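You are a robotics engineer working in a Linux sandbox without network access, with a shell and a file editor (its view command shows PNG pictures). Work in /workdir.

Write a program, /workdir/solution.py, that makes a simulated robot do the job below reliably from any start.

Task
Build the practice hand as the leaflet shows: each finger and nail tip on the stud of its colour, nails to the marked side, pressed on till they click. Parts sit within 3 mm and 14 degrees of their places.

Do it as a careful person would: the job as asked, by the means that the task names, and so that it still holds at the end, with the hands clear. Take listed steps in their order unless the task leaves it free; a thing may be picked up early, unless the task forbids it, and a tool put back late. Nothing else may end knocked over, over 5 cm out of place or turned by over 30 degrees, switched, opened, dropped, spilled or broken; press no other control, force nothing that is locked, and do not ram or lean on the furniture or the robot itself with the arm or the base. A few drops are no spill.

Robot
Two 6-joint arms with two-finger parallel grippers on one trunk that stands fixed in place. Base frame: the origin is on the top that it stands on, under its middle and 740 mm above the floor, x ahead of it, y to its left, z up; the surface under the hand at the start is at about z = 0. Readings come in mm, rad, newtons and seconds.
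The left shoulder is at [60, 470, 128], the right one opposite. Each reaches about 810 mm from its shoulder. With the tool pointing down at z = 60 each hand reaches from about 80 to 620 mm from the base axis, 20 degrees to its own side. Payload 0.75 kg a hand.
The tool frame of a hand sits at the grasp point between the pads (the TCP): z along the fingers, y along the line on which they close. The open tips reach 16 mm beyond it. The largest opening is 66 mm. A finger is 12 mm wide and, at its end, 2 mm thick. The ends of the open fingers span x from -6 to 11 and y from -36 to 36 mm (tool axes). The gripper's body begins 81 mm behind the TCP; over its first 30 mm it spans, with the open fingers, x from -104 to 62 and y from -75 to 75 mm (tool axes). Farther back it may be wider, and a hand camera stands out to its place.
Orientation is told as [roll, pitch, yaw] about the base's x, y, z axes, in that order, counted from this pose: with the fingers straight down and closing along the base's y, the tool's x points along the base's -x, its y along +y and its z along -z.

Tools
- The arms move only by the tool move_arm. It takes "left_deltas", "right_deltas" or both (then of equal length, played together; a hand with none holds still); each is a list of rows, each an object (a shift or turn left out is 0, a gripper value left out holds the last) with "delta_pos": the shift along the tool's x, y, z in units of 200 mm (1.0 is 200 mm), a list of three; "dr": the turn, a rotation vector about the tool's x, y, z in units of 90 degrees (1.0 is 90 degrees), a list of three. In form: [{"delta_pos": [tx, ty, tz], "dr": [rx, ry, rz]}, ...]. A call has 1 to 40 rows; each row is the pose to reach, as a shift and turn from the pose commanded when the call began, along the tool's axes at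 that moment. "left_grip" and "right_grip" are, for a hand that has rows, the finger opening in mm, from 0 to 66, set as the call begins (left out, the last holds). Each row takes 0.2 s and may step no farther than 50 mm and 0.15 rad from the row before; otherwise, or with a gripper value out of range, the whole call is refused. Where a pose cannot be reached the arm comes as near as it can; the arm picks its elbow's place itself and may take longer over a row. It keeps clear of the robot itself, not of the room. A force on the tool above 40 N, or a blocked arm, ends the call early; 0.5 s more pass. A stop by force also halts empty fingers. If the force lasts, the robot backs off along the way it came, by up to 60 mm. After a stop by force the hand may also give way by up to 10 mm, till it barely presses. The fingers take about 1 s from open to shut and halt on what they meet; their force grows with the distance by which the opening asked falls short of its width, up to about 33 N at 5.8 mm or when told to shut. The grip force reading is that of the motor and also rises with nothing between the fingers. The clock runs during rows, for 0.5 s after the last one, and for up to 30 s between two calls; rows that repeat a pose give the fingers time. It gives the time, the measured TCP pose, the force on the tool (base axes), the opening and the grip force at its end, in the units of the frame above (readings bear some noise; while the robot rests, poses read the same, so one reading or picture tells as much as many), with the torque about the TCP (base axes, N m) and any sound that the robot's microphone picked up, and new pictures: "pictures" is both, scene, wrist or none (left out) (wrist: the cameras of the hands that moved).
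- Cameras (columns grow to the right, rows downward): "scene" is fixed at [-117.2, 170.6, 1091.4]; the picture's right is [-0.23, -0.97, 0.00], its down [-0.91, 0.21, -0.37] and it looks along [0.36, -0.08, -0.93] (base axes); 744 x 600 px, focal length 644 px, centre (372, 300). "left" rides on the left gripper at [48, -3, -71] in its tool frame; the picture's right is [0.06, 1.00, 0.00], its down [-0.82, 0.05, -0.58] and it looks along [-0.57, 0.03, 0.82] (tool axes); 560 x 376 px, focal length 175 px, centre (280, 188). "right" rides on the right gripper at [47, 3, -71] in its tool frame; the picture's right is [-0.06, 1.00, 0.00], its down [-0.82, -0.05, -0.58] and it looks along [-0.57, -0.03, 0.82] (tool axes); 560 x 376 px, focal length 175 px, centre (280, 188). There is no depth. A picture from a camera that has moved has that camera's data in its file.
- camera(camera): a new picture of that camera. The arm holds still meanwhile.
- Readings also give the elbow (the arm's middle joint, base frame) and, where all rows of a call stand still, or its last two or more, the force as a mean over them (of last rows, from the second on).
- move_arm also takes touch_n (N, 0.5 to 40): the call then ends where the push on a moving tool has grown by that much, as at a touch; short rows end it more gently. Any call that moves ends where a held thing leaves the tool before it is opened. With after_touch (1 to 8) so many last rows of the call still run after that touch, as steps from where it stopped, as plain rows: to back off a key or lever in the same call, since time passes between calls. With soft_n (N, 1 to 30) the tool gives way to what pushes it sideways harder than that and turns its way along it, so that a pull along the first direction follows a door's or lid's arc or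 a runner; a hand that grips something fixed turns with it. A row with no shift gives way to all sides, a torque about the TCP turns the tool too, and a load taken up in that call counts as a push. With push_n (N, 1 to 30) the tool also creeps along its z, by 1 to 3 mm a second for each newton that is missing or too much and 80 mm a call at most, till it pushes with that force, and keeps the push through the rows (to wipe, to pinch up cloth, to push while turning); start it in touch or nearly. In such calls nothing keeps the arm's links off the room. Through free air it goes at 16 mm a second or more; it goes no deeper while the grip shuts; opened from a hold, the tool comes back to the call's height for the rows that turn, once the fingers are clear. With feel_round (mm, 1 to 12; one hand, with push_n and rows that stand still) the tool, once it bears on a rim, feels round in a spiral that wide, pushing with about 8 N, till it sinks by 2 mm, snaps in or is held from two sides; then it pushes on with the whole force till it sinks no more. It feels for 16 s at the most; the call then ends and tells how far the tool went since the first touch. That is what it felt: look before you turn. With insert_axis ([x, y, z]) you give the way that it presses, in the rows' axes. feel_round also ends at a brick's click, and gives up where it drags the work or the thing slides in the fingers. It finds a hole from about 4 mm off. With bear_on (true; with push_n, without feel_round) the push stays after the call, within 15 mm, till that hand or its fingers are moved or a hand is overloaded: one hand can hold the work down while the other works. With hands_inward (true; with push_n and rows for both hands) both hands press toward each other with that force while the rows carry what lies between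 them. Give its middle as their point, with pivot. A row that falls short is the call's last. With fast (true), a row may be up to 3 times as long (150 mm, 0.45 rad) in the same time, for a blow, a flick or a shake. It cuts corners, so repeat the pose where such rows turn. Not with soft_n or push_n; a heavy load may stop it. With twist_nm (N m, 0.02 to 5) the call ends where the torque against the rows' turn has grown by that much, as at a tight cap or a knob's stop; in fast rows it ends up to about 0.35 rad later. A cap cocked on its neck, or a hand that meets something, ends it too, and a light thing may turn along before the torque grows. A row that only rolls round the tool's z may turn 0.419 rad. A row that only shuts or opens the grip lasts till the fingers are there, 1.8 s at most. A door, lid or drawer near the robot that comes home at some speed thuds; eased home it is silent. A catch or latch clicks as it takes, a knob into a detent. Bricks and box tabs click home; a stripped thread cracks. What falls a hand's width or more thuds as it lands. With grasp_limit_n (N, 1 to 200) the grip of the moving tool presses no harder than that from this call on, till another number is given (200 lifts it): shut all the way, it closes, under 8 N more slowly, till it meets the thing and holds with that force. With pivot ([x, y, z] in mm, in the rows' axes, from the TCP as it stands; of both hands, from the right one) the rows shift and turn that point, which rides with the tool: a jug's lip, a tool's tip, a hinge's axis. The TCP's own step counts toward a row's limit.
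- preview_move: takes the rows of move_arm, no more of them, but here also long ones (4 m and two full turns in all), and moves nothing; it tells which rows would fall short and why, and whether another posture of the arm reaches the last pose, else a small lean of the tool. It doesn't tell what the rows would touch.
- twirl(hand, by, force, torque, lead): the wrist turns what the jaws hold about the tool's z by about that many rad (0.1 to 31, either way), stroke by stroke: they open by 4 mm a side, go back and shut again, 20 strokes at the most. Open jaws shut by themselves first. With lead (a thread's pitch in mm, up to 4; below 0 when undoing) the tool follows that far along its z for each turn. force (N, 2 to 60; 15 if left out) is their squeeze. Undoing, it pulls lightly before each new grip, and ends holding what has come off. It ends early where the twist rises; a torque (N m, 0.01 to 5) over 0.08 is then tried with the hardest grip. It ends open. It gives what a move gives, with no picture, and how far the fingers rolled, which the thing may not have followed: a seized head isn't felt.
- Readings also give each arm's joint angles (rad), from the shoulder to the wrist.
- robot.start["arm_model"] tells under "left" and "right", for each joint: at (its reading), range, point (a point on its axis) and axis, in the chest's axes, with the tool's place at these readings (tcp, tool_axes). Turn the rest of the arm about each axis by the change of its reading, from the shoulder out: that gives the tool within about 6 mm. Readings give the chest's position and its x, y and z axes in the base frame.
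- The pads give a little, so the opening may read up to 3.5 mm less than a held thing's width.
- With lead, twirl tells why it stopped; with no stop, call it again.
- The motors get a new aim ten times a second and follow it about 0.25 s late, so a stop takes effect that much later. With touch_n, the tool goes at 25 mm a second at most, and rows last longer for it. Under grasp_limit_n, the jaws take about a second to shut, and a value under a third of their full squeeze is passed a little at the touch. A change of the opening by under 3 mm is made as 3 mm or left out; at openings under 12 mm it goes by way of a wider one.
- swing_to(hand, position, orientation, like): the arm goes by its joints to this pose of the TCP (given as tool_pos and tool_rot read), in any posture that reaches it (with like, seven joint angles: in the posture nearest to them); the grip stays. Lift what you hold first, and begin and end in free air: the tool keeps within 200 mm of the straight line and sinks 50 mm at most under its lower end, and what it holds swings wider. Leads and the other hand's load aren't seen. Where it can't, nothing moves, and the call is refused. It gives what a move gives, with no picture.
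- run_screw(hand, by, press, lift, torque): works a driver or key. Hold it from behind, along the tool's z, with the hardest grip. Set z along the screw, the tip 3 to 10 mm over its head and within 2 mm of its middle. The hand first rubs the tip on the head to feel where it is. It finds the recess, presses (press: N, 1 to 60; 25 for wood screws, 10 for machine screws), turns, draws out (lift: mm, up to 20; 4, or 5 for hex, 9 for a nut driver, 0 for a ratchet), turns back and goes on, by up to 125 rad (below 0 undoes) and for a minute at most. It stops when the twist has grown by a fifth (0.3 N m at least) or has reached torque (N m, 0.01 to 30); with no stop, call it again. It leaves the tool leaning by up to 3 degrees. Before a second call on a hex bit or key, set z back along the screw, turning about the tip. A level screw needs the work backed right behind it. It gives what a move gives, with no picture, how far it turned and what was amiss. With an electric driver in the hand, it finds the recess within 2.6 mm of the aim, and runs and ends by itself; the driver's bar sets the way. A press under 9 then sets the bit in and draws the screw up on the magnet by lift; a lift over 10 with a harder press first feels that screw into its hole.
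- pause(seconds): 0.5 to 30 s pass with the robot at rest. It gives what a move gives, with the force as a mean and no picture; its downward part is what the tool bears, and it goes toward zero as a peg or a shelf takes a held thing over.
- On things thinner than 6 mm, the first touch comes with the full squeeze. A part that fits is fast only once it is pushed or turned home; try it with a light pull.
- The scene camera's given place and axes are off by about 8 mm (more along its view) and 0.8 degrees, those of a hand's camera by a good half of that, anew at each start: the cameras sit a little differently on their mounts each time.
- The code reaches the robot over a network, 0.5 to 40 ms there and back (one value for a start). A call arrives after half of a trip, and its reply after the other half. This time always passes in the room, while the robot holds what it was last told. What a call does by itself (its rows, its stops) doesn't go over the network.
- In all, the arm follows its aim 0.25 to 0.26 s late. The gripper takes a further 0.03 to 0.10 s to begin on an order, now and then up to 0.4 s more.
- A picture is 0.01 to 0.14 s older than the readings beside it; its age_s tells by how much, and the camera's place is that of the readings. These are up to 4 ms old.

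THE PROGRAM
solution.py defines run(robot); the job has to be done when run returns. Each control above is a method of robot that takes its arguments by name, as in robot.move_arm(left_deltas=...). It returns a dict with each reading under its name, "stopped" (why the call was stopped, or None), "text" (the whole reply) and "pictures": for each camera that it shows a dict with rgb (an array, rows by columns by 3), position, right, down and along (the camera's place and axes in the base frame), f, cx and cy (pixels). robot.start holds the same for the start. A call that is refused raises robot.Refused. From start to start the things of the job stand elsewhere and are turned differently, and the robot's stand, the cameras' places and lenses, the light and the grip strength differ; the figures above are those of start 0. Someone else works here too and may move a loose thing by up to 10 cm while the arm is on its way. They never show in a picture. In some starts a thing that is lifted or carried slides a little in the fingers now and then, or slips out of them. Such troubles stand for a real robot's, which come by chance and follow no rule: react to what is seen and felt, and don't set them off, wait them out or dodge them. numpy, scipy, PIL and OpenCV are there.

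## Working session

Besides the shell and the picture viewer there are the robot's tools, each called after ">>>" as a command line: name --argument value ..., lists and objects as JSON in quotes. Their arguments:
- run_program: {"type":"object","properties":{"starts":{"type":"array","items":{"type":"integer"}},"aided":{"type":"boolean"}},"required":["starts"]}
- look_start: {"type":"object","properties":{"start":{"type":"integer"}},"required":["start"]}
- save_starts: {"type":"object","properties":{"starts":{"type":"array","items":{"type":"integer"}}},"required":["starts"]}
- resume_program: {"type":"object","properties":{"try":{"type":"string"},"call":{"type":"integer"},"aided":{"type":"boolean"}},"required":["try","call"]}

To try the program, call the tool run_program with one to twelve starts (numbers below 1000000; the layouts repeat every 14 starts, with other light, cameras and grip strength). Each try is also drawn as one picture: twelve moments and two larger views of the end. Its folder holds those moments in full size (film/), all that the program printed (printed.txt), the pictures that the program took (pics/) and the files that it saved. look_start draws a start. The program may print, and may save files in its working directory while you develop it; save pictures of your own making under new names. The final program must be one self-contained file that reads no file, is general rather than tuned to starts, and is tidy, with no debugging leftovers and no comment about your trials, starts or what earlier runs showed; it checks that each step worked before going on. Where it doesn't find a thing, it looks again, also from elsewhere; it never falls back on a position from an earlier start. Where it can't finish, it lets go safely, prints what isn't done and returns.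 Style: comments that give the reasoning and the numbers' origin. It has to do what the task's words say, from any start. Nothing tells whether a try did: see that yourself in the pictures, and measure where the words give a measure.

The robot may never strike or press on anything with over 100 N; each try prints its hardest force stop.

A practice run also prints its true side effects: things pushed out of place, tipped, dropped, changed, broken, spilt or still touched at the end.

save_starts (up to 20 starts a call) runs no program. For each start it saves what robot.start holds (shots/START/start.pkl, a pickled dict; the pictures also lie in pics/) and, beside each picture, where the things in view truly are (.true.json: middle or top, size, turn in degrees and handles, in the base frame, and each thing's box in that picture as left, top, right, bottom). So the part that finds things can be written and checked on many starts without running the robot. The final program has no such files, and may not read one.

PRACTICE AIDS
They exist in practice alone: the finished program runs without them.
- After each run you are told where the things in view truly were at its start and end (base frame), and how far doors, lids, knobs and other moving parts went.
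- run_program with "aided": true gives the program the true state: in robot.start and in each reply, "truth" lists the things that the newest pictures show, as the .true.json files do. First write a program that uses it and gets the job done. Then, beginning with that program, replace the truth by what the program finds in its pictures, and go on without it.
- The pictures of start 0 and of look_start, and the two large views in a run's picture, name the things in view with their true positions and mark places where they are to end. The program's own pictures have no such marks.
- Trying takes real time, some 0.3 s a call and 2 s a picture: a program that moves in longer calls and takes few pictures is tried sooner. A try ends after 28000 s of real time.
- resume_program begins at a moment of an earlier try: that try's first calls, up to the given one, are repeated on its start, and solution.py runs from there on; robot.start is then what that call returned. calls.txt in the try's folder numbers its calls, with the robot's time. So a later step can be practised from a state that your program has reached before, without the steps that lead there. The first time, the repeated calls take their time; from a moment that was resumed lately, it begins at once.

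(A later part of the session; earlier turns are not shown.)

```bash
cd /workdir; cat src/i_building.py
```

```text
# --------------------------------------------------------------------------------------
# Building
# --------------------------------------------------------------------------------------

TWISTS = (0, 0, 8, -8, 0, 8, -8, 16, -16)  # degrees, for the tries at a stud
PUSHES = (16, 22, 28)  # N
ROUNDS = 12  # looks at a part before it is put off; one that lies in a corner takes four
TIGHT = 7.0  # a grasp that costs more than this grazes something


class Builder(Lookout):

    def __init__(self, robot):
        super().__init__(robot)
        self.taken = (None, None)  # the part that was picked up last, and from where

    def build(self):
        """Mounts the parts in the leaflet's order. One that was put off is tried once more."""
        for part in 2 * self.scene.parts:
            if pkey(part) not in G.get('only', pkey(part)): continue  #dbg
            for _ in range(ROUNDS):
                if part.mounted or part.is_nail and not self.finger_for(part).mounted:
                    break
                if self.scene.stand is not None: snapshot(self, 'inspect', part)  #dbg
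                try:
                    self.inspect(part)
                    self.advance(part)
                except (Setback, ValueError, cv2.error) as setback:
                    if not isinstance(setback, Setback): say(traceback.format_exc())  #dbg
                    print(f"The {part.name}: {setback}.")
                    part.failures += 1
                    give_up(self)  #dbg
                    self.recover()
        self.park()

    def finger_for(self, nail):
        return next(part for part in self.scene.parts if part.colour == nail.colour)

    def advance(self, part):
        """Takes a part one step on: out of a corner, onto its foot, or onto its stud."""
        planner = Planner(self.scene, part, self.arms.values())
        if part.upright() and (plan := planner.for_seat()):
            self.pick(plan, part)
            return self.mount(plan.arm, part)
        after = planner.for_seat(here=False)
        if after is None:
            raise Setback("its stud is out of reach")
        if self.move(planner, after):
            return
        # It may be a neighbour that is in the way; failing that, the board goes farther off.
        middle = place(part.pose, part.middle)
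        gaps = {other: np.linalg.norm(place(other.pose, other.middle) - middle) for other in self.scene.loose()}
        for other in sorted(gaps, key=gaps.get)[1:]:
            if gaps[other] < 85 and self.move(Planner(self.scene, other, self.arms.values())):
                return
        if not (slide := planner.for_board()):
            raise Setback("there is no way to take hold of it")
        self.slide_board(slide)

    def move(self, planner, after=None):
        """Puts a part in a free place, or slides the board off it. False if neither helps."""
        part, (plan, upright) = planner.part, planner.for_moving()
        say('move', pkey(part), plan and round(plan.cost, 1), upright)  #dbg
        if (plan is None or plan.cost > TIGHT) and (slide := planner.for_board()):
            eased = copy.copy(self.scene)
            eased.boards = {**eased.boards, slide.side: slide.board}
            better, _ = Planner(eased, part, self.arms.values()).for_moving()
            say('eased', better and round(better.cost, 1))  #dbg
            if better and (plan is None or better.cost < plan.cost - 2):
                self.slide_board(slide)
                return True
        if plan:
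            self.pick(plan, part)
            self.set_down(plan.arm, part, upright, after if upright else None)
        return plan is not None

    def slide_board(self, slide):
        """Slides a board with the shut fingertips, and looks where things have ended up."""
        scene, arm = self.scene, self.use(slide.arm.hand)
        TAG[0] = 'slide'; say('slide', place(slide.start, PINCH), place(slide.end, PINCH))  #dbg
        arm.travel(shifted(slide.start, 30 * UP), Room(scene), 0)
        arm.line(shifted(slide.start, 15 * UP))
        arm.settle(shifted(slide.start, 15 * UP))
        arm.line(slide.start, step=4)
        say('in', place(arm.tool, PINCH) - place(slide.start, PINCH), arm.reply[arm.hand + '_force'])  #dbg
        arm.line(slide.end, step=5)
        say('slid', place(arm.tool, PINCH) - place(slide.end, PINCH), arm.reply[arm.hand + '_force'])  #dbg
        arm.line(shifted(blend(slide.end, slide.start, 0.3), 30 * UP))
        riding = slide.board @ inverse(scene.boards[slide.side])
        near = [part for part in scene.loose() if part.pose[1, 3] * SIDE[slide.side] > 0]
        for part in near:
            if scene.beyond_boards(place(part.pose, part.middle)) < 0:
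                part.pose = riding @ part.pose
        scene.boards[slide.side] = slide.board
        views = self.low_views(slide.side)
        scene.fit_boards(views, 40)
        for part in near:
            fit = scene.fit_part(part, views, part.pose, spread=8.0)
            part.pose = fit.pose if fit.score > FAINT else part.pose
        tell_board(self, slide)  #dbg

    def go_down(self, plan, part):
        """Brings the open jaws down round a part, by a last look from just above it."""
        arm, rise = self.use(plan.arm.hand), headroom(part, part.upright())
        tell_plan(plan, part)  #dbg
        arm.travel(withdrawn(part.pose @ plan.grasp, rise), Room(self.scene), plan.opening)
        fit = self.scene.fit_level(part, arm.look())
        moved = np.linalg.norm(place(fit.pose, part.middle) - place(part.pose, part.middle))
        say('hover', round(fit.score, 2), place(fit.pose, part.middle) - place(part.pose, part.middle))  #dbg
        if fit.score < FAINT or moved > 5:
            raise Setback("it is not where it was")
        part.pose = fit.pose
        tell_part(self, part, 'hover')  #dbg
        tool = part.pose @ plan.grasp
        arm.line(withdrawn(tool, rise - 10))
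        arm.settle(withdrawn(tool, rise - 10))
        return arm, tool

    def pick(self, plan, part):
        TAG[0] = 'pick ' + pkey(part)  #dbg
        arm, tool = self.go_down(plan, part)
        arm.line(tool, step=8)
        say('down', place(arm.tool, PINCH) - place(tool, PINCH), arm.reply[arm.hand + '_force'])  #dbg
        if np.linalg.norm(place(arm.tool, PINCH) - place(tool, PINCH)) > 6:
            raise Setback("the jaws did not get down round it")
        arm.settle(tool)
        say('at grasp', place(arm.tool, PINCH) - place(tool, PINCH), arm.reply[arm.hand + '_force'])  #dbg
        # The pads give by about 2 mm. End to end, they may meet a nail tip's dome or its point.
        if endwise(plan.grasp):
            arm.grip(0, squeeze=10)
            least, most, middle = part.length - (18 if part.is_nail else 5), part.length + 2, part.middle
        else:
            arm.grip(0)
            least, most, middle = 2 * part.radius - 5.5, 2 * part.radius + 1, place(plan.grasp, PINCH)[2] * UP
        say('width', arm.opening, least, most)  #dbg
        if not least < arm.opening < most:
            raise Setback(f"the jaws shut to {arm.opening:.0f} mm, not on it")
        # The jaws have set the part midway between them, and square to them.
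        held = inverse(arm.tool) @ part.pose
        middle, square = place(held, middle), turn(np.cross(held[:3, 2], plan.grasp[2, :3]) * [1, 0, 1])
        rise, part.pose, self.taken = headroom(part, part.upright()), None, (part, part.pose)
        arm.hold(part, pose(middle * [1, 0, 1], square) @ pose(-middle) @ held)
        arm.line(withdrawn(arm.tool, max(rise, 40)))

    def look_in_hand(self, arm, part):
        """A picture that tells how the held part sits; the part is then blanked out of it."""
        view = arm.look()
        fit = fit_held(part, view, arm.held)
        tell_held(self, arm, part, fit)  #dbg
        if arm.opening < part.radius:
            raise Setback("it has slipped out")
        if fit.score > FAINT:
            arm.hold(part, fit.pose)
        hide(view, place(view.tool @ arm.held, part.shape.corners))
        return view

    def set_down(self, arm, part, upright, after=None):
        TAG[0] = 'set ' + pkey(part)  #dbg
        target = Planner(self.scene, part).resting_place(arm, upright, after)
        if target is None:
            raise Setback("there is no place to set it down")
        self.lower(arm, part, target)

    def lower(self, arm, part, target):
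        upright = part.upright(target)
        say('target', target[:3, 3])  #dbg
        arm.travel(shifted(target @ inverse(arm.held), 30 * UP), Room(self.scene))
        if upright:
            self.look_in_hand(arm, part)
        tool = target @ inverse(arm.held)
        arm.line(shifted(tool, 5 * UP))
        arm.settle(shifted(tool, 5 * UP), arm.held[:3, 3])
        # The arm is soft: aimed a little too deep, it sets the part down with a few newtons.
        arm.line(shifted(tool, -1.5 * UP), step=3)
        say('down', place(arm.tool, arm.held[:3, 3]) - target[:3, 3], arm.reply[arm.hand + '_force'])  #dbg
        arm.release(arm.opening + 16)
        part.pose = target
        arm.line(withdrawn(arm.tool, headroom(part, upright)))

    def mount(self, arm, part):
        """Carries the held part to its stud and presses it on."""
        snapshot(self, 'mount', part)  #dbg
        arm.clicked, seat = False, self.sight_seat(arm, part)
        for twist in TWISTS:
            if self.slip_on(arm, part, seat @ flat_pose(0, 0, twist * DEG)) and self.press(arm, part, seat):
                break
        else:
            raise Setback("it did not click home")
        part.mounted = True
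        arm.release(2 * part.radius + RELEASE_GAP)
        arm.line(withdrawn(arm.tool, part.length + 10))
        tell_mounted(self, arm, part)  #dbg
        self.view_stand(arm)

    def view_stand(self, arm):
        """Fits the stand anew with an empty hand, which hides nothing of the row of studs."""
        scene = self.scene
        broadside = bearing(scene.stand[:3, 1]) + np.array([0, np.pi])
        view = self.look_at(arm, place(scene.stand, [-14, 0, 125]), 170, 30 * DEG, broadside)
        fit = scene.fit_stand([view], scene.stand)
        tell_stand(self, fit, 'overview')  #dbg
        if fit.score < FAINT:
            self.lost_track = True
        else:
            scene.stand = fit.pose

    def sight_seat(self, arm, part):
        """The seat's pose, seen from either side of the row so that the held part hides little."""
        scene, views = self.scene, []
        for side in (30, -30):
            home, room = scene.stand @ part.seat @ inverse(arm.held), Room(scene)
            height, share, back = combinations(np.arange(35, 130, 10), (1, 0.6, 0.3), (0, 15, 30))
            inward = heading(bearing(SHOULDER[arm.hand] - home[:3, 3]))
            tools = shifted(np.array([home] * len(height)), np.outer(height, UP)
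                            + np.outer(side * share, home[:3, 1]) + np.outer(back, inward))
            joints = arm.calibration.joints(tools)
            best, _ = cheapest(height / 30 + 4 * (1 - share) + back / 15 + strain(joints),
                               lambda i: room.arm_crowding(arm.calibration, joints[i], arm.opening, arm.load, 6))
            if best is not None:
                arm.travel(tools[best], room)
                views.append(self.look_in_hand(arm, part))
        fit = scene.fit_stand(views, scene.stand, swing=0.004) if views else Fit(None, 0.0, -1.0)
        tell_stand(self, fit)  #dbg
        if fit.score < FAINT:
            self.lost_track = True
            raise Setback("the stand is not where it was")
        scene.stand = fit.pose
        seat = scene.fit_seat(part, views)
        say('seat', (inverse(scene.stand @ part.seat) @ seat)[:3, 3])  #dbg
        return seat

    def slip_on(self, arm, part, seat):
        """Lowers the held part onto its stud with a few newtons. True if it went on."""
        home, foot = seat @ inverse(arm.held), arm.held[:3, 3]
        above, joints = shifted(home, (STUD_HEIGHT + 3) * UP), arm.calibration.joints(home)[None]
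        if not np.isfinite(joints).all() or Room(self.scene, part).arm_crowding(arm.calibration, joints, arm.opening) > 2.5:
            say('skipped')  #dbg
            return False
        arm.line(shifted(arm.tool, max(above[2, 3] - arm.tool[2, 3], 0) * UP))
        if arm.tool[2, 3] > above[2, 3] + 8:
            over = shifted(above, (arm.tool - above)[2, 3] * UP)
            arm.line(over)
            arm.settle(over, foot, 2)
        arm.line(above, step=8)
        arm.settle(above, foot)
        tell_seat(self, arm, part, seat, 'above')  #dbg
        arm.line(shifted(home, -UP), step=3)
        tell_seat(self, arm, part, seat, 'pecked')  #dbg
        return place(arm.tool, foot)[2] < seat[2, 3] + 4

    def press(self, arm, part, seat):
        """Pushes a part that is on its stud home. True at the click."""
        foot = arm.held[:3, 3]
        for force in PUSHES:
            if not arm.clicked and place(arm.tool, foot)[2] > seat[2, 3] - 5:
                arm.bear_down(foot, force)
                tell_seat(self, arm, part, seat, 'pushed %d' % force)  #dbg
        arm.bear_down(foot, 0)
        return arm.clicked

    def recover(self):
        """After a setback the hand sets down what it still holds, and backs away."""
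        TAG[0] = 'recover'  #dbg
        arm, (part, origin) = self.arms[self.busy or "left"], self.taken
        ways = [lambda: self.set_down(arm, part, True), lambda: self.set_down(arm, part, False),
                lambda: self.lower(arm, part, origin)]
        for way in ways:
            if arm.held is not None and arm.opening > part.radius:
                try:
                    arm.take_aim()
                    return way()
                except Setback as setback:
                    print(f"While setting the {part.name} down: {setback}.")
        try:
            arm.take_aim()
            if arm.opening > 5:  # shut fingertips may be in a hole
                arm.release(arm.opening + 8)
            arm.held, arm.load = None, arm.load[:0]
            arm.line(withdrawn(arm.tool, 40))
        except Setback as setback:
            print(f"While backing away: {setback}.")


def run(robot):
    Builder(robot).build()
```

```bash
cd /workdir; cat src/f_arm.py
```

```text
# --------------------------------------------------------------------------------------
# Moving an arm
# --------------------------------------------------------------------------------------

class Setback(Exception):
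    """A step did not work; the text says what was seen or felt."""


def rows_between(start, end, length, angle):
    """How many rows of at most that length and angle lead from one pose to another."""
    step = inverse(start) @ end
    return int(max(np.linalg.norm(step[:3, 3]) / length, np.linalg.norm(turn_vector(step)) / angle)) + 1


class Arm:
    """One arm. It steers by its joints, since that is where its sag and friction arise."""

    STIFFNESS = np.array([43, 265, 227, 78, 37, 10.4])  # N m / rad, as the force readings bear out

    def __init__(self, robot, hand):
        self.robot, self.hand, self.reply = robot, hand, robot.start
        mount = inverse(read_tool(robot.start, hand)) @ read_camera(robot.start["pictures"][hand])
        self.calibration = Calibration(hand, mount)
        # Rows count from the commanded pose, which is never reported; it is kept track of
        # here, and is only a guess at first and after a stop.
        self.aim, self.aim_known = read_tool(robot.start, hand), False
        self.target, self.way, self.bias = self.joints, np.zeros(6), np.zeros(6)
        self.clicked = False
        self.held, self.load = None, np.zeros((0, 4))  # a held part's pose and balls, in the tool's frame

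    @property
    def joints(self):
        return solve_joints(self.hand, read_tool(self.reply, self.hand))

    @property
    def tool(self):
        return self.calibration.tool(self.joints)

    @property
    def opening(self):
        return self.reply[self.hand + "_grip_width"]

    def lead(self, joints, way=0):
        """By how much the aim must lead the joints to bear the arm's weight, and to overcome
        the friction of those that are to turn one way (1) or the other (-1). The numbers were
        fitted to where the arm comes to rest; the shoulder's grow with the wrist's distance."""
        out = np.linalg.norm((link_frames(self.hand, joints)[2][:3, 3] - SHOULDER[self.hand])[:2])
        weight, friction = np.array([[0, 4 - 0.054 * out, -8, 0, 0, 0], [5, 0.031 * out - 2, 8, 2.7, 1.8, 6]])
        return (weight + friction * way) * 1e-3

    def slopes(self, joints, point):
        """How a point of the tool shifts (mm) and the tool turns, per rad of each joint."""
        tool, nudged = link_frames(self.hand, joints)[3], link_frames(self.hand, joints + 1e-4 * np.eye(6))[3]
        spins = Rotation.from_matrix(nudged[:, :3, :3] @ tool[:3, :3].T).as_rotvec()
        return np.c_[place(nudged, point) - place(tool, point), spins].T / 1e-4

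    def note(self, reply):
        self.reply = reply
        self.clicked |= any(sound in str(reply.get("heard")) for sound in ("snap", "click"))

    def send(self, aims, grip=None, **options):
        """One call of move_arm through these commanded poses."""
        steps = []
        for start, end in zip([self.aim, *aims], aims):
            count = rows_between(start, end, 45, 0.14)
            steps += [inverse(self.aim) @ blend(start, end, (i + 1) / count) for i in range(count)]
        options[self.hand + "_deltas"] = [
            {"delta_pos": (step[:3, 3] / 200).tolist(), "dr": (turn_vector(step) / (np.pi / 2)).tolist()}
            for step in steps]
        if grip is not None:
            options[self.hand + "_grip"] = float(np.clip(grip, 0, 66))
        try:
            self.note(self.robot.move_arm(**options))
        except self.robot.Refused as refusal:
            raise Setback(f"the {self.hand} arm refused: {refusal}") from refusal
        self.aim = aims[-1]
        stopped = self.reply["stopped"] or ("fell short" if "out of reach" in self.reply["text"] else None)
        note_call(self, options)  #dbg
        if stopped:
            self.aim, self.aim_known = read_tool(self.reply, self.hand), False
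            raise Setback(f"the {self.hand} arm {stopped}")

    def take_aim(self):
        """Makes the commanded pose known again, by a swing to where the hand is."""
        if not self.aim_known:
            aim = link_frames(self.hand, self.joints + self.lead(self.joints))[3]
            angles = Rotation.from_matrix(aim[:3, :3] @ POINTING_DOWN).as_euler("xyz")
            try:
                self.note(self.robot.swing_to(hand=self.hand, position=aim[:3, 3].tolist(),
                                              orientation=angles.tolist(),
                                              like=list(self.reply[self.hand + "_joint angles"])))
                self.aim, self.aim_known = aim, True
                note_call(self, {self.hand + '_deltas': []})  #dbg
            except self.robot.Refused as refusal:
                print(f"The {self.hand} arm goes on from its measured pose: {refusal}")

    def follow(self, path, **options):
        """Takes the joints through a path, one row a point, with sag and friction made up for.
        A joint that is to stay gets no lead, so that its friction holds it against the jitter."""
        aims, before, self.way = [], self.joints, np.zeros(6)
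        for self.target in path:
            moving = abs(self.target - before) > 0.0012
            self.way = np.where(moving, np.sign(self.target - before), self.way)
            before = np.where(moving, self.target, before)
            self.bias *= 0.8  # the motors jitter by 4 mrad, of which this share outlasts a row
            aims.append(link_frames(self.hand, self.target + self.lead(self.target, self.way) + self.bias)[3])
        # Rows are told from the call's first pose, so one call must turn less than half round.
        for start in range(0, len(aims), 20):
            self.send(aims[start:start + 20], **options)

    def line(self, goal, step=15.0, **options):
        """Moves the tool straight to a pose, by rows of at most that length."""
        start = self.tool
        count = rows_between(start, goal, step, 0.08)
        path = self.calibration.joints(np.array([blend(start, goal, (i + 1) / count) for i in range(count)]))
        if not np.isfinite(path).all() or abs(np.diff([self.joints, *path], axis=0)).max() > 0.6:
            raise Setback(f"the {self.hand} arm cannot reach")
        self.follow(path, **options)

    def settle(self, goal, point=PINCH, tolerance=0.9):
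        """Corrects what friction and jitter have left, till a point of the tool is that near its place."""
        wanted = self.calibration.joints(goal)
        for _ in range(5):
            miss, error = place(goal, point) - place(self.tool, point), wanted - self.joints
            if np.linalg.norm(miss * [1, 1, 0.7]) < tolerance and abs(error).max() < 0.025:
                break
            # The bias is bounded, lest the hand lean ever harder on something in its way.
            self.bias = np.clip(self.bias + abs(self.way) * (self.target - self.joints), -0.012, 0.012)
            # The arm's three large joints move in jerks; what little they miss, the wrist makes up.
            slopes = self.slopes(self.joints, point) * [[1], [1], [1], [60], [60], [60]]
            free = abs(error) * np.linalg.norm(slopes[:3], axis=0) > 1.3 * tolerance
            free[3:], step = True, np.zeros(6)
            step[free] = np.linalg.lstsq(slopes[:, free], slopes @ error, rcond=0.02)[0]
            self.follow([self.joints + step])

    def bear_down(self, point, force):
        """Pushes straight down at a point of the tool, from where the hand is. Each joint is
        led by its share of the load; a plain step down would push sideways too, and tip the stand."""
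        joints = self.joints
        load = -force * 1e-3 * self.slopes(joints, point)[2] / self.STIFFNESS
        start = solve_joints(self.hand, self.aim)
        end = joints + self.lead(joints, np.sign(load) * (abs(load) > 0.01)) + load
        self.send(link_frames(self.hand, np.linspace(start, end, 5)[[1, 2, 3, 4, 4]])[3])

    def grip(self, opening, squeeze=200):
        self.send([self.aim], grip=opening, grasp_limit_n=squeeze)

    def hold(self, part, held):
        balls = part_balls(part)
        self.held, self.load = held, np.c_[place(held, balls[:, :3]), balls[:, 3]]

    def release(self, opening):
        self.held, self.load = None, self.load[:0]
        self.grip(opening)

    def look(self, opening=None):
        self.send([self.aim], opening, pictures="wrist")
        return View(self.calibration, self.reply)

    def between(self, start, end):
        """Joints from one posture to the next, in steps that a row allows (50 mm, 0.15 rad)."""
        shares = np.linspace(0, 1, 21)[:, None]
        tools = link_frames(self.hand, start + shares * (end - start))[3]
        shift = np.linalg.norm(np.diff(tools[:, :3, 3], axis=0), axis=1).max()
        spin = (Rotation.from_matrix(tools[1:, :3, :3]) * Rotation.from_matrix(tools[:-1, :3, :3]).inv())
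        count = int(20 * max(shift / 30, spin.magnitude().max() / 0.11)) + 1
        return start + np.linspace(0, 1, count + 1)[1:, None] * (end - start)

    def travel(self, goal, room, grip=None):
        """Goes to a tool pose by the joints, first rising and last sinking as far as is needed."""
        self.take_aim()
        ends = [self.joints, self.calibration.joints(goal)]

        def crowding(path, berth):
            # The jaws change their opening within the first second, which is five rows.
            openings = np.interp(range(len(path)), (0, 5), (self.opening, self.opening if grip is None else grip))
            return room.arm_crowding(self.calibration, path, openings, self.load, berth)

        def raised(joints, height):
            """Higher up, or drawn in as well where the arm is too short for that."""
            tool = self.calibration.tool(joints)
            inward = unit((SHOULDER[self.hand] - tool[:3, 3]) * [1, 1, 0])
            trials = self.calibration.joints(np.array([shifted(tool, height * (UP + share * inward))
                                                       for share in (0, 0.3, 0.6, -0.3, -0.6)]))
            return trials[np.isfinite(strain(trials)) & (abs(trials - joints).max(1) < 1.2)][:1]

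        routes = [[ends[1]]]
        for rise, sink in itertools.product((0, 50, 110, 170), repeat=2):
            first, last = (list(raised(joints, height)) if height else []
                           for joints, height in zip(ends, (rise, sink)))
            # Some routes pass a posture well clear of the wall and the arm's own base.
            middle = np.r_[np.mean(ends, 0)[0], -0.1, -0.1, 0, 1.6, np.mean(ends, 0)[5]]
            routes += [first + last + [ends[1]]] + [first + [middle] + last + [ends[1]]] * (rise == sink)
        # Each corner is repeated, because the arm follows late and would cut it.
        paths = [np.concatenate([[*self.between(a, b), b] for a, b in zip([ends[0]] + route, route)])
                 for route in routes]
        best, least = None, np.inf
        for path in sorted(paths, key=len):
            if len(path) < least:
                cost = len(path) + 15 * crowding(path, 12).sum()
                best, least = (path, cost) if cost < least else (best, least)
        crowded = crowding(np.array([ends[0], *best]), 0)
        if crowded.max() > max(1.0, crowded[0] + 0.2):
            say('no way', crowded)  #dbg
            raise Setback(f"the {self.hand} arm finds no clear way")
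        self.follow(best, grip=grip)
```

```bash
cd /workdir; cat src/d_finding.py
```

```text
# --------------------------------------------------------------------------------------
# Finding the things
# --------------------------------------------------------------------------------------

HOLE_FLOOR, HOLE_RADIUS = 15.0, 11.0
STAND_RADIUS, STAND_FOOT = 62.0, 12.0
LEAFLET_HALF, LEAFLET_HEIGHT, LEAFLET_SLOPE = 210.0, 265.0, 0.51  # an A3 sheet leaning back

Fit = collections.namedtuple("Fit", "pose area score")
Sighting = collections.namedtuple("Sighting", "part middle fit")
FAINT = 0.1  # a score below this means that the thing is not there


class Part:
    """A finger or a nail tip, and what is known of its place."""

    def __init__(self, colour, is_nail):
        self.colour, self.is_nail = colour, is_nail
        self.name = f"{colour} {'nail tip' if is_nail else 'finger'}"
        self.radius, self.length = (NAILS if is_nail else FINGERS)[colour]
        self.shape = (nail_shape if is_nail else finger_shape)(colour)
        self.middle = self.length / 2 * UP
        self.paint = np.array([0, -0.6 * self.radius, self.length / 2] if is_nail else [0, 0, BAND_HEIGHT / 2])
        self.seat = pose(COLLARS[colour] + is_nail * (FINGERS[colour][1] - STUD_HEIGHT) * UP)
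        self.pose = None  # while it is loose on the table or a board, and has been found
        self.mounted, self.failures, self.ruled_out = False, 0, []

    def laid_flat(self, matrix, level):
        """That pose brought to rest on a level surface. A nail tip sinks forward by 9 degrees
        with its shell on top, and with its shell below it is propped up by 4."""
        shell_up = -matrix[2, 1] * self.is_nail
        dip = np.interp(shell_up, (-1, 0, 0.8), (-4, 0, 9)) * DEG + np.arcsin(matrix[2, 2])
        axes = turn(dip * unit(np.cross(UP, matrix[:3, 2]))) @ matrix[:3, :3]
        middle = np.r_[place(matrix, self.middle)[:2], level + self.radius - 0.3 - 1.2 * shell_up]
        return pose(middle - axes @ self.middle, axes)

    def upright(self, matrix=None):
        return (self.pose if matrix is None else matrix)[2, 2] > np.cos(25 * DEG)


def visible(view, points):
    """Which points fall into the picture, beside the hand's fingers; and their pixels."""
    pixels = view.project(points)
    ahead = (points - view.eye) @ view.camera[:3, 2] > 20
    inside = (abs(pixels - view.size / 2) < view.size / 2 - 4).all(-1)
    return ahead * inside * sample(clear_of_hand(view), pixels), pixels


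def best_views(views, point, count=4):
    """The nearest views that show a point and its surroundings."""
    around = point + 16 * np.array([X, -X, Y, -Y])
    showing = [view for view in views if visible(view, around)[0].min() > 0.5]
    return sorted(showing, key=lambda view: np.linalg.norm(view.eye - point))[:count]


def mosaic(views, points, layers):
    """At a grid of points, the mean of the layers (a function of the view) over all views."""
    total, weights = 0.0, 1e-3
    for view in views:
        seen, pixels = visible(view, points)
        weight = (seen * (200 / np.linalg.norm(points - view.eye, axis=-1)).clip(0, 1) ** 2)[..., None]
        total, weights = total + weight * sample(layers(view), pixels), weights + weight
    return total / weights


def paint_layers(view):
    """The five colours' masks, blurred so that views a few mm apart still agree."""
    if "paints" not in view.masks:
        view.masks["paints"] = np.dstack([cv2.GaussianBlur(mask(view, c), (0, 0), 1.5) for c in COLOURS])
    return view.masks["paints"]


# The part of the table that is searched, as a grid with rows along x and columns along y.
GRID_STEP, GRID_CORNER = 3.0, np.array([-99.0, -480.0])
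GRID = np.dstack([*(np.mgrid[:215, :321] * GRID_STEP + GRID_CORNER[:, None, None]), np.zeros((215, 321))])


def on_grid(image, points):
    """Values of an image of GRID at (n, m, 2 or 3) points."""
    return sample(image, (points[..., 1::-1] - GRID_CORNER[::-1]) / GRID_STEP + 0.5)


def flat_poses(xs, ys, yaws):
    x, y, yaw = (axis.ravel() for axis in np.meshgrid(xs, ys, yaws))
    return about_axis(2, yaw, np.c_[x, y, 0 * x])


def find_leaflet(views):
    """The pose of the middle of the leaflet's lower edge; its x points away from the robot.

    The sheet is where no table shows, with table to be seen before and beside it.
    """
    def table(view):
        near = 1 - ramp(np.linalg.norm(cv2.blur(view.chroma, (3, 3)), axis=2), 0.05, 0.1)
        return np.dstack([near, near]).astype(np.float32)

    poses = flat_poses(np.arange(240, 480, 8), np.arange(-200, 201, 10), np.arange(-27, 28, 3) * DEG)
    along, total = np.linspace(-1, 1, 15) * (LEAFLET_HALF - 10), 0
    for height in (0, 40):
        image = mosaic(views, GRID + height * UP, table)[..., 0].astype(np.float32)
        back = LEAFLET_SLOPE * height
        inside = [(back + depth, y, 0) for y in along for depth in ((5, 15, 30) if height == 0 else (0,))]
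        outside = [(back, side * (LEAFLET_HALF + gap), 0) for side in (1, -1) for gap in (8, 16, 24, 32)]
        outside += [(-depth, y, 0) for y in along for depth in (5, 15)] if height == 0 else []
        for points, sign in ((inside, -1), (outside, 1)):
            total = total + sign * (on_grid(image, place(poses, points)) - 0.4).sum(1)
    return poses[np.argmax(total)]


class Scene:
    """Where everything is believed to be."""

    def __init__(self):
        self.parts = [Part(colour, is_nail) for is_nail in (False, True) for colour in COLOURS]
        self.boards, self.stand, self.leaflet, self.parts_unknown = {}, None, None, False
        self.first_boards = {}  # where they stood before any was slid aside

    def loose(self):
        return [part for part in self.parts if part.pose is not None]

    def holes(self):
        return np.concatenate([place(board, np.c_[BOARD_HOLES, [HOLE_FLOOR] * 5])
                               for board in self.boards.values()])

    def beyond_boards(self, points):
        """How far points lie outside the nearest board's outline; below 0 on a board."""
        return np.min([(abs(place(inverse(board), points)[..., :2]) - BOARD_HALF).max(-1)
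                       for board in self.boards.values()], 0)

    def surface(self, points):
        """The height of what a part would rest on at these points."""
        height = np.where(self.beyond_boards(points) < 0, BOARD_TOP, 0.0)
        on_stand = np.linalg.norm((points - self.stand[:3, 3])[..., :2], axis=-1) < STAND_RADIUS
        return np.where(on_stand, STAND_FOOT, height)

    def built_shape(self):
        """The stand with the parts that are on it, in the stand's frame."""
        return sum((part.shape.moved(part.seat) for part in self.parts if part.mounted), stand_shape())

    def fit_stand(self, views, near, swing=0.12):
        """Fits the stand by its colours alone, from a pose whose yaw is off by about swing."""
        match = Match(views, self.built_shape(), near, skin_weight=0)
        fitted = match.refine(near, near, [6, 6, 2, 0, 0, swing])
        return Fit(fitted, *match.rate(fitted))

    def fit_seat(self, part, views):
        """A part's seat, fitted by its own stud alone, since a finger has some play."""
        stud_middle = place(self.stand @ part.seat, STUD_HEIGHT / 2 * UP)
        match = Match(views, self.built_shape(), self.stand, skin_weight=0, focus=(stud_middle, 14))
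        return match.refine(self.stand, self.stand, [1.5, 1.5, 0, 0, 0, 0], (1.5, 0.7, 0.7)) @ part.seat

    def find_stand(self, views):
        """The stand's pose, from the row of five colours at the height of its studs."""
        poses = flat_poses(np.arange(40, 400, 4), np.arange(-170, 171, 4), [0.0])
        images = {z: mosaic(views, GRID + (z + 4) * UP, paint_layers).astype(np.float32)
                  for z in {collar[2] for collar in COLLARS.values()}}
        images = [np.sqrt(images[z][..., i]) for i, (_, _, z) in enumerate(COLLARS.values())]
        trials = []
        for yaw in np.arange(0, 360, 5) * DEG:
            studs = place(poses @ flat_pose(0, 0, yaw), list(COLLARS.values()))
            votes = sum(on_grid(image, studs[:, i:i + 1]) for i, image in enumerate(images))
            trials.append((votes.max(), poses[votes.argmax()] @ flat_pose(0, 0, yaw)))
        rough = max(trials, key=lambda trial: trial[0])[1]
        return self.fit_stand(best_views(views, rough[:3, 3] + 105 * UP) or views, rough).pose

    def standing_pose(self, part, spot, yaw):
        """Upright with its paint at that spot, or in the hole that is there."""
        foot = spot - turn(yaw * UP) @ part.paint
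        holes = self.holes()
        gaps = np.linalg.norm((holes - foot)[:, :2], axis=1)
        return flat_pose(*foot[:2], yaw, HOLE_FLOOR if gaps.min() < 8 else self.surface(foot))

    def lying_pose(self, part, spot, direction, roll):
        """Lying with its paint at that spot; an end that reaches over a board is propped up."""
        axes = turn(direction * UP) @ turn(np.pi / 2 * Y) @ turn(roll * UP)
        foot = spot - axes @ part.paint
        flat = part.laid_flat(pose(foot, axes), self.surface(foot + axes @ part.middle))
        ends = self.surface(place(flat, np.outer((2, part.length - 2), UP)))
        rise = np.arctan2(ends[1] - ends[0], part.length)
        middle = np.r_[place(flat, part.middle)[:2], ends.mean() + part.radius]
        propped = pose(middle, turn(rise * np.cross(axes[:, 2], UP)) @ axes) @ pose(-part.middle)
        return flat, propped if rise else None

    def match(self, part, views, near):
        """Compares a part near that pose with views, as far as the boards let it be seen."""
        shape = part.shape
        if part.upright(near) and abs(near[2, 3] - HOLE_FLOOR) < 2:
            shape = Shape([(np.maximum(corners, [-99, -99, 3.5]), *rest) for corners, *rest in shape.pieces],
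                          shape.colours)
        low = place(near, shape.corners)[:, 2].max() < BOARD_TOP + 3
        return Match(views, shape, near, slack=10, cover=self.beyond_boards if low else None)

    def fit_part(self, part, views, near, spread=4.0):
        """Fits a part from a rough pose."""
        views = best_views(views, place(near, part.middle))
        if not views:
            return Fit(near, 0.0, -1.0)
        # An upright part is held to its surface; a lying one may lean on a board's edge.
        free = [spread, spread, 0.3, 0, 0] if part.upright(near) else [spread] * 3 + [0.2, 0.2]
        match = self.match(part, views, near)
        fitted = match.refine(near, near @ pose(part.middle), free + [0.7 * part.is_nail])
        middle = place(fitted, part.middle)
        level = 0.0 if middle[2] < BOARD_TOP + 2 else self.surface(middle)
        if not part.upright(near) and middle[2] < level + part.radius + 4:
            flat, across = part.laid_flat(fitted, level), unit(np.cross(UP, fitted[:3, 2]))
            frame = pose(place(flat, part.middle), np.c_[across, np.cross(flat[:3, 2], across), flat[:3, 2]])
            fitted = part.laid_flat(match.refine(flat, frame, [spread, 0, spread, 0, 0.2, 0.7 * part.is_nail],
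                                                 (1.5, 1.5, 0.7, 0.7)), level)
        area, score = match.rate(fitted)
        # One view alone is easily matched by a wrong pose.
        return Fit(fitted, area * min(len(views) / 2, 1), score)

    def fit_level(self, part, view):
        """Fits a part to a single view, which can only tell how it has slid on its surface."""
        match = self.match(part, [view], part.pose)
        fitted = match.refine(part.pose, pose(place(part.pose, part.middle)), [3, 3, 0, 0, 0, 0.1 * (not part.upright())])
        return Fit(fitted, *match.rate(fitted))

    def fit_at(self, part, views, spot):
        """Tries every way in which a part can rest with its paint at a spot."""
        views, fits = best_views(views, spot), [Fit(None, 0.0, -1.0)]
        if views:
            turns = np.arange(4 if part.is_nail else 1) * np.pi / 2
            standing = [self.standing_pose(part, spot, yaw + step) for yaw in turns for step in (0, np.pi / 4)]
            lying, propped = zip(*(self.lying_pose(part, spot, direction, roll)
                                   for direction in np.arange(16) * np.pi / 8 for roll in turns))
            cover = self.beyond_boards if self.beyond_boards(spot) > 0 else None
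            for trials, count, cover in ((standing, 1, None), (lying, 3, cover), (propped, 1, None)):
                match = Match(views, part.shape, pose(spot - part.shape.middle), part.length / 2 + 5, cover=cover)
                rated = sorted(((match.rate(trial, 3), trial) for trial in trials if trial is not None),
                               key=lambda pair: -pair[0][0])
                fits += [self.fit_part(part, views, trial) for (_, score), trial in rated[:count] if score > -0.2]
        return max(fits, key=lambda fit: fit.area)

    def paint_spots(self, views, around):
        """{colour: the likeliest spots of that colour, just above the table or the boards}."""
        floor = GRID + self.surface(GRID)[..., None] * UP
        votes = np.max([mosaic(views, floor + height * UP, paint_layers) for height in (8, 22, 36, 50)], 0)
        # The leaflet's drawings have the same colours.
        sheet = place(inverse(self.leaflet), GRID)
        votes[(sheet[..., 0] > -8) & (abs(sheet[..., 1]) < LEAFLET_HALF + 5)] = 0
        for solid in BASE_DRUMS.values():
            votes[solid.distance(GRID + 40 * UP) < -12] = 0
        if around is not None:
            votes[np.linalg.norm(GRID - around, axis=-1) > 140] = 0
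        spots = {}
        for colour, image in zip(COLOURS, np.moveaxis(votes.astype(np.float32), -1, 0)):
            image = cv2.GaussianBlur(image, (0, 0), 1)
            peaks = (image == cv2.dilate(image, np.ones((11, 11), np.uint8))) & (image > 0.02)
            spots[colour] = (floor[peaks] + 12 * UP)[np.argsort(-image[peaks])[:4]]
        return spots

    def find_parts(self, views, wanted, least, around=None):
        """Searches the table, or just round a point, for parts. One that is not seen with
        at least that score gets no pose."""
        for view in views:  # the stand has the same colours
            hide(view, place(self.stand, self.built_shape().corners))
        spots, found = self.paint_spots(views, around), []
        for part in wanted:
            fits = [self.fit_at(part, views, spot) for spot in spots[part.colour]]
            fits += [] if part.pose is None else [self.fit_part(part, views, part.pose)]
            found += [Sighting(part, place(fit.pose, part.middle), fit) for fit in fits if fit.score > least]
            part.pose = None

        def doubtful(one):
            """Something else is known to be there, or a closer look has found nothing there."""
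            rivals = [other.middle for other in found
                      if other.part.colour != one.part.colour and other.fit.area > one.fit.area]
            rivals += [place(other.pose, other.middle) for other in self.loose()]
            return any(np.linalg.norm(point - one.middle) < 12 for point in rivals + one.part.ruled_out)

        found = [one for one in found if not doubtful(one)]
        if around is not None:  # what shows right there is likelier than a look-alike farther off
            found = [one for one in found if np.linalg.norm(one.middle - around) < 25] or found
        # A nail tip's shape fits inside a finger, so the two of a colour are chosen together.
        for colour in COLOURS:
            own = [one for one in found if one.part.colour == colour]
            choices = [[one] for one in own] + [
                [a, b] for a, b in itertools.combinations(own, 2)
                if a.part is not b.part and np.linalg.norm(a.middle - b.middle) > 28]
            for part, _, fit in max(choices, key=lambda choice: sum(one.fit.area for one in choice), default=[]):
                part.pose = self.fit_part(part, views, fit.pose).pose
                part.score = fit.score  #dbg

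    def fit_boards(self, views, slack):
        """Fits the boards anew, to those edges that lie within so many mm of their outlines."""
        outlines = outlines_in(views)
        for share in (1, 1 / 3, 1 / 9, 1 / 27):
            gate, near = max(share * slack, 4), []
            for view, side, pixels in outlines:
                ranges = np.linalg.norm(view.on_plane(pixels, BOARD_TOP) - view.eye, axis=1)
                misses = ranges * abs(outline_distance(view.local_rays(pixels), view.camera, self.boards[side]))
                near.append((view, side, pixels[(misses < gate) & (ranges < 450)]))
            self.boards, _ = fit_outlines([outline for outline in near if len(outline[2]) > 10], self.boards,
                                          max(share * slack / 3, 0.8), firmness=150 / slack)

    def fit_neighbours(self, part, views):
        for other in self.loose():
            if other is not part and np.linalg.norm((other.pose - part.pose)[:3, 3]) < 110:
                fit = self.fit_part(other, views, other.pose)
                if fit.score > 0.5:
                    other.pose = fit.pose

    def crease_votes(self, part, view):
        """Round an upright finger, from above 0 where this view shows the knuckle's dark
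        creases to below 0 where it shows plain skin. They mark the nail side."""
        outward = np.c_[np.cos(AROUND), np.sin(AROUND), 0 * AROUND]
        knuckle = place(self.fit_level(part, view).pose, KNUCKLE * (part.length - STUD_HEIGHT) * UP)
        heights = np.arange(-4.6, 7.5, 0.4)
        seen, pixels = visible(view, knuckle + (part.radius - 0.3) * outward + heights[:, None, None] * UP)
        weights = ramp(outward @ heading(bearing(view.eye - knuckle)), 0.3, 0.6) * seen.min(0)
        shade, depths = np.log(sample(view.rgb.astype(np.float32).mean(2), pixels) + 5), []
        # Up each strip of skin, three lines 2.6 mm apart are fitted beside an even change of
        # shade. Blurred as they are here, real ones come out about 0.2 deep.
        for middle in np.arange(-0.9, 1.9, 0.3):
            lines = np.exp(-0.5 * ((heights[:, None] - middle - [-2.6, 0, 2.6]) / 0.7) ** 2).sum(1)
            depths.append(np.linalg.pinv(np.c_[-lines, heights, np.ones_like(heights)])[0] @ shade)
        depth = max(depths, key=lambda depth: np.maximum(depth, 0) ** 2 @ weights)
        return np.clip(depth / 0.1 - 1, -1, 1) * weights


AROUND, CREASE_SPAN = np.arange(-180, 180, 2) * DEG, 37 * DEG


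def nail_side(votes):
    """The bearing at which creases best fit the votes, or else where they could still be
    hidden; and the share of them that has been seen."""
    apart = abs(wrap(AROUND[:, None] - AROUND))
    band = ramp(CREASE_SPAN - apart, -5 * DEG, 5 * DEG)
    shares = band @ votes / band[0].sum()
    best = np.argmax(shares + 0.05 * np.cos(apart) @ np.minimum(votes, 0) / len(votes))
    return AROUND[best], shares[best]


def fit_held(part, view, held):
    """Fits a part's pose in the tool's frame: it can slide along the pads and swivel. Its turn
    about its own axis is better known from before it was gripped, and is left as it is."""
    axis = held[:3, 2]
    pinch = pose(held[:3, 3] + axis * (axis @ (PINCH - held[:3, 3])), np.c_[np.cross(Y, axis), Y, axis])
    match = Match([view], part.shape, view.tool @ held, slack=10, skin_weight=0.4)
    match.windows[0].known[..., 0] = 1  # the camera looks in between the jaws, which hide none of the paint
    fitted = match.refine(view.tool @ held, view.tool @ pinch, [1.5, 0.3, 1.5, 0, 0.07, 0])
    return Fit(inverse(view.tool) @ fitted, *match.rate(fitted))
```

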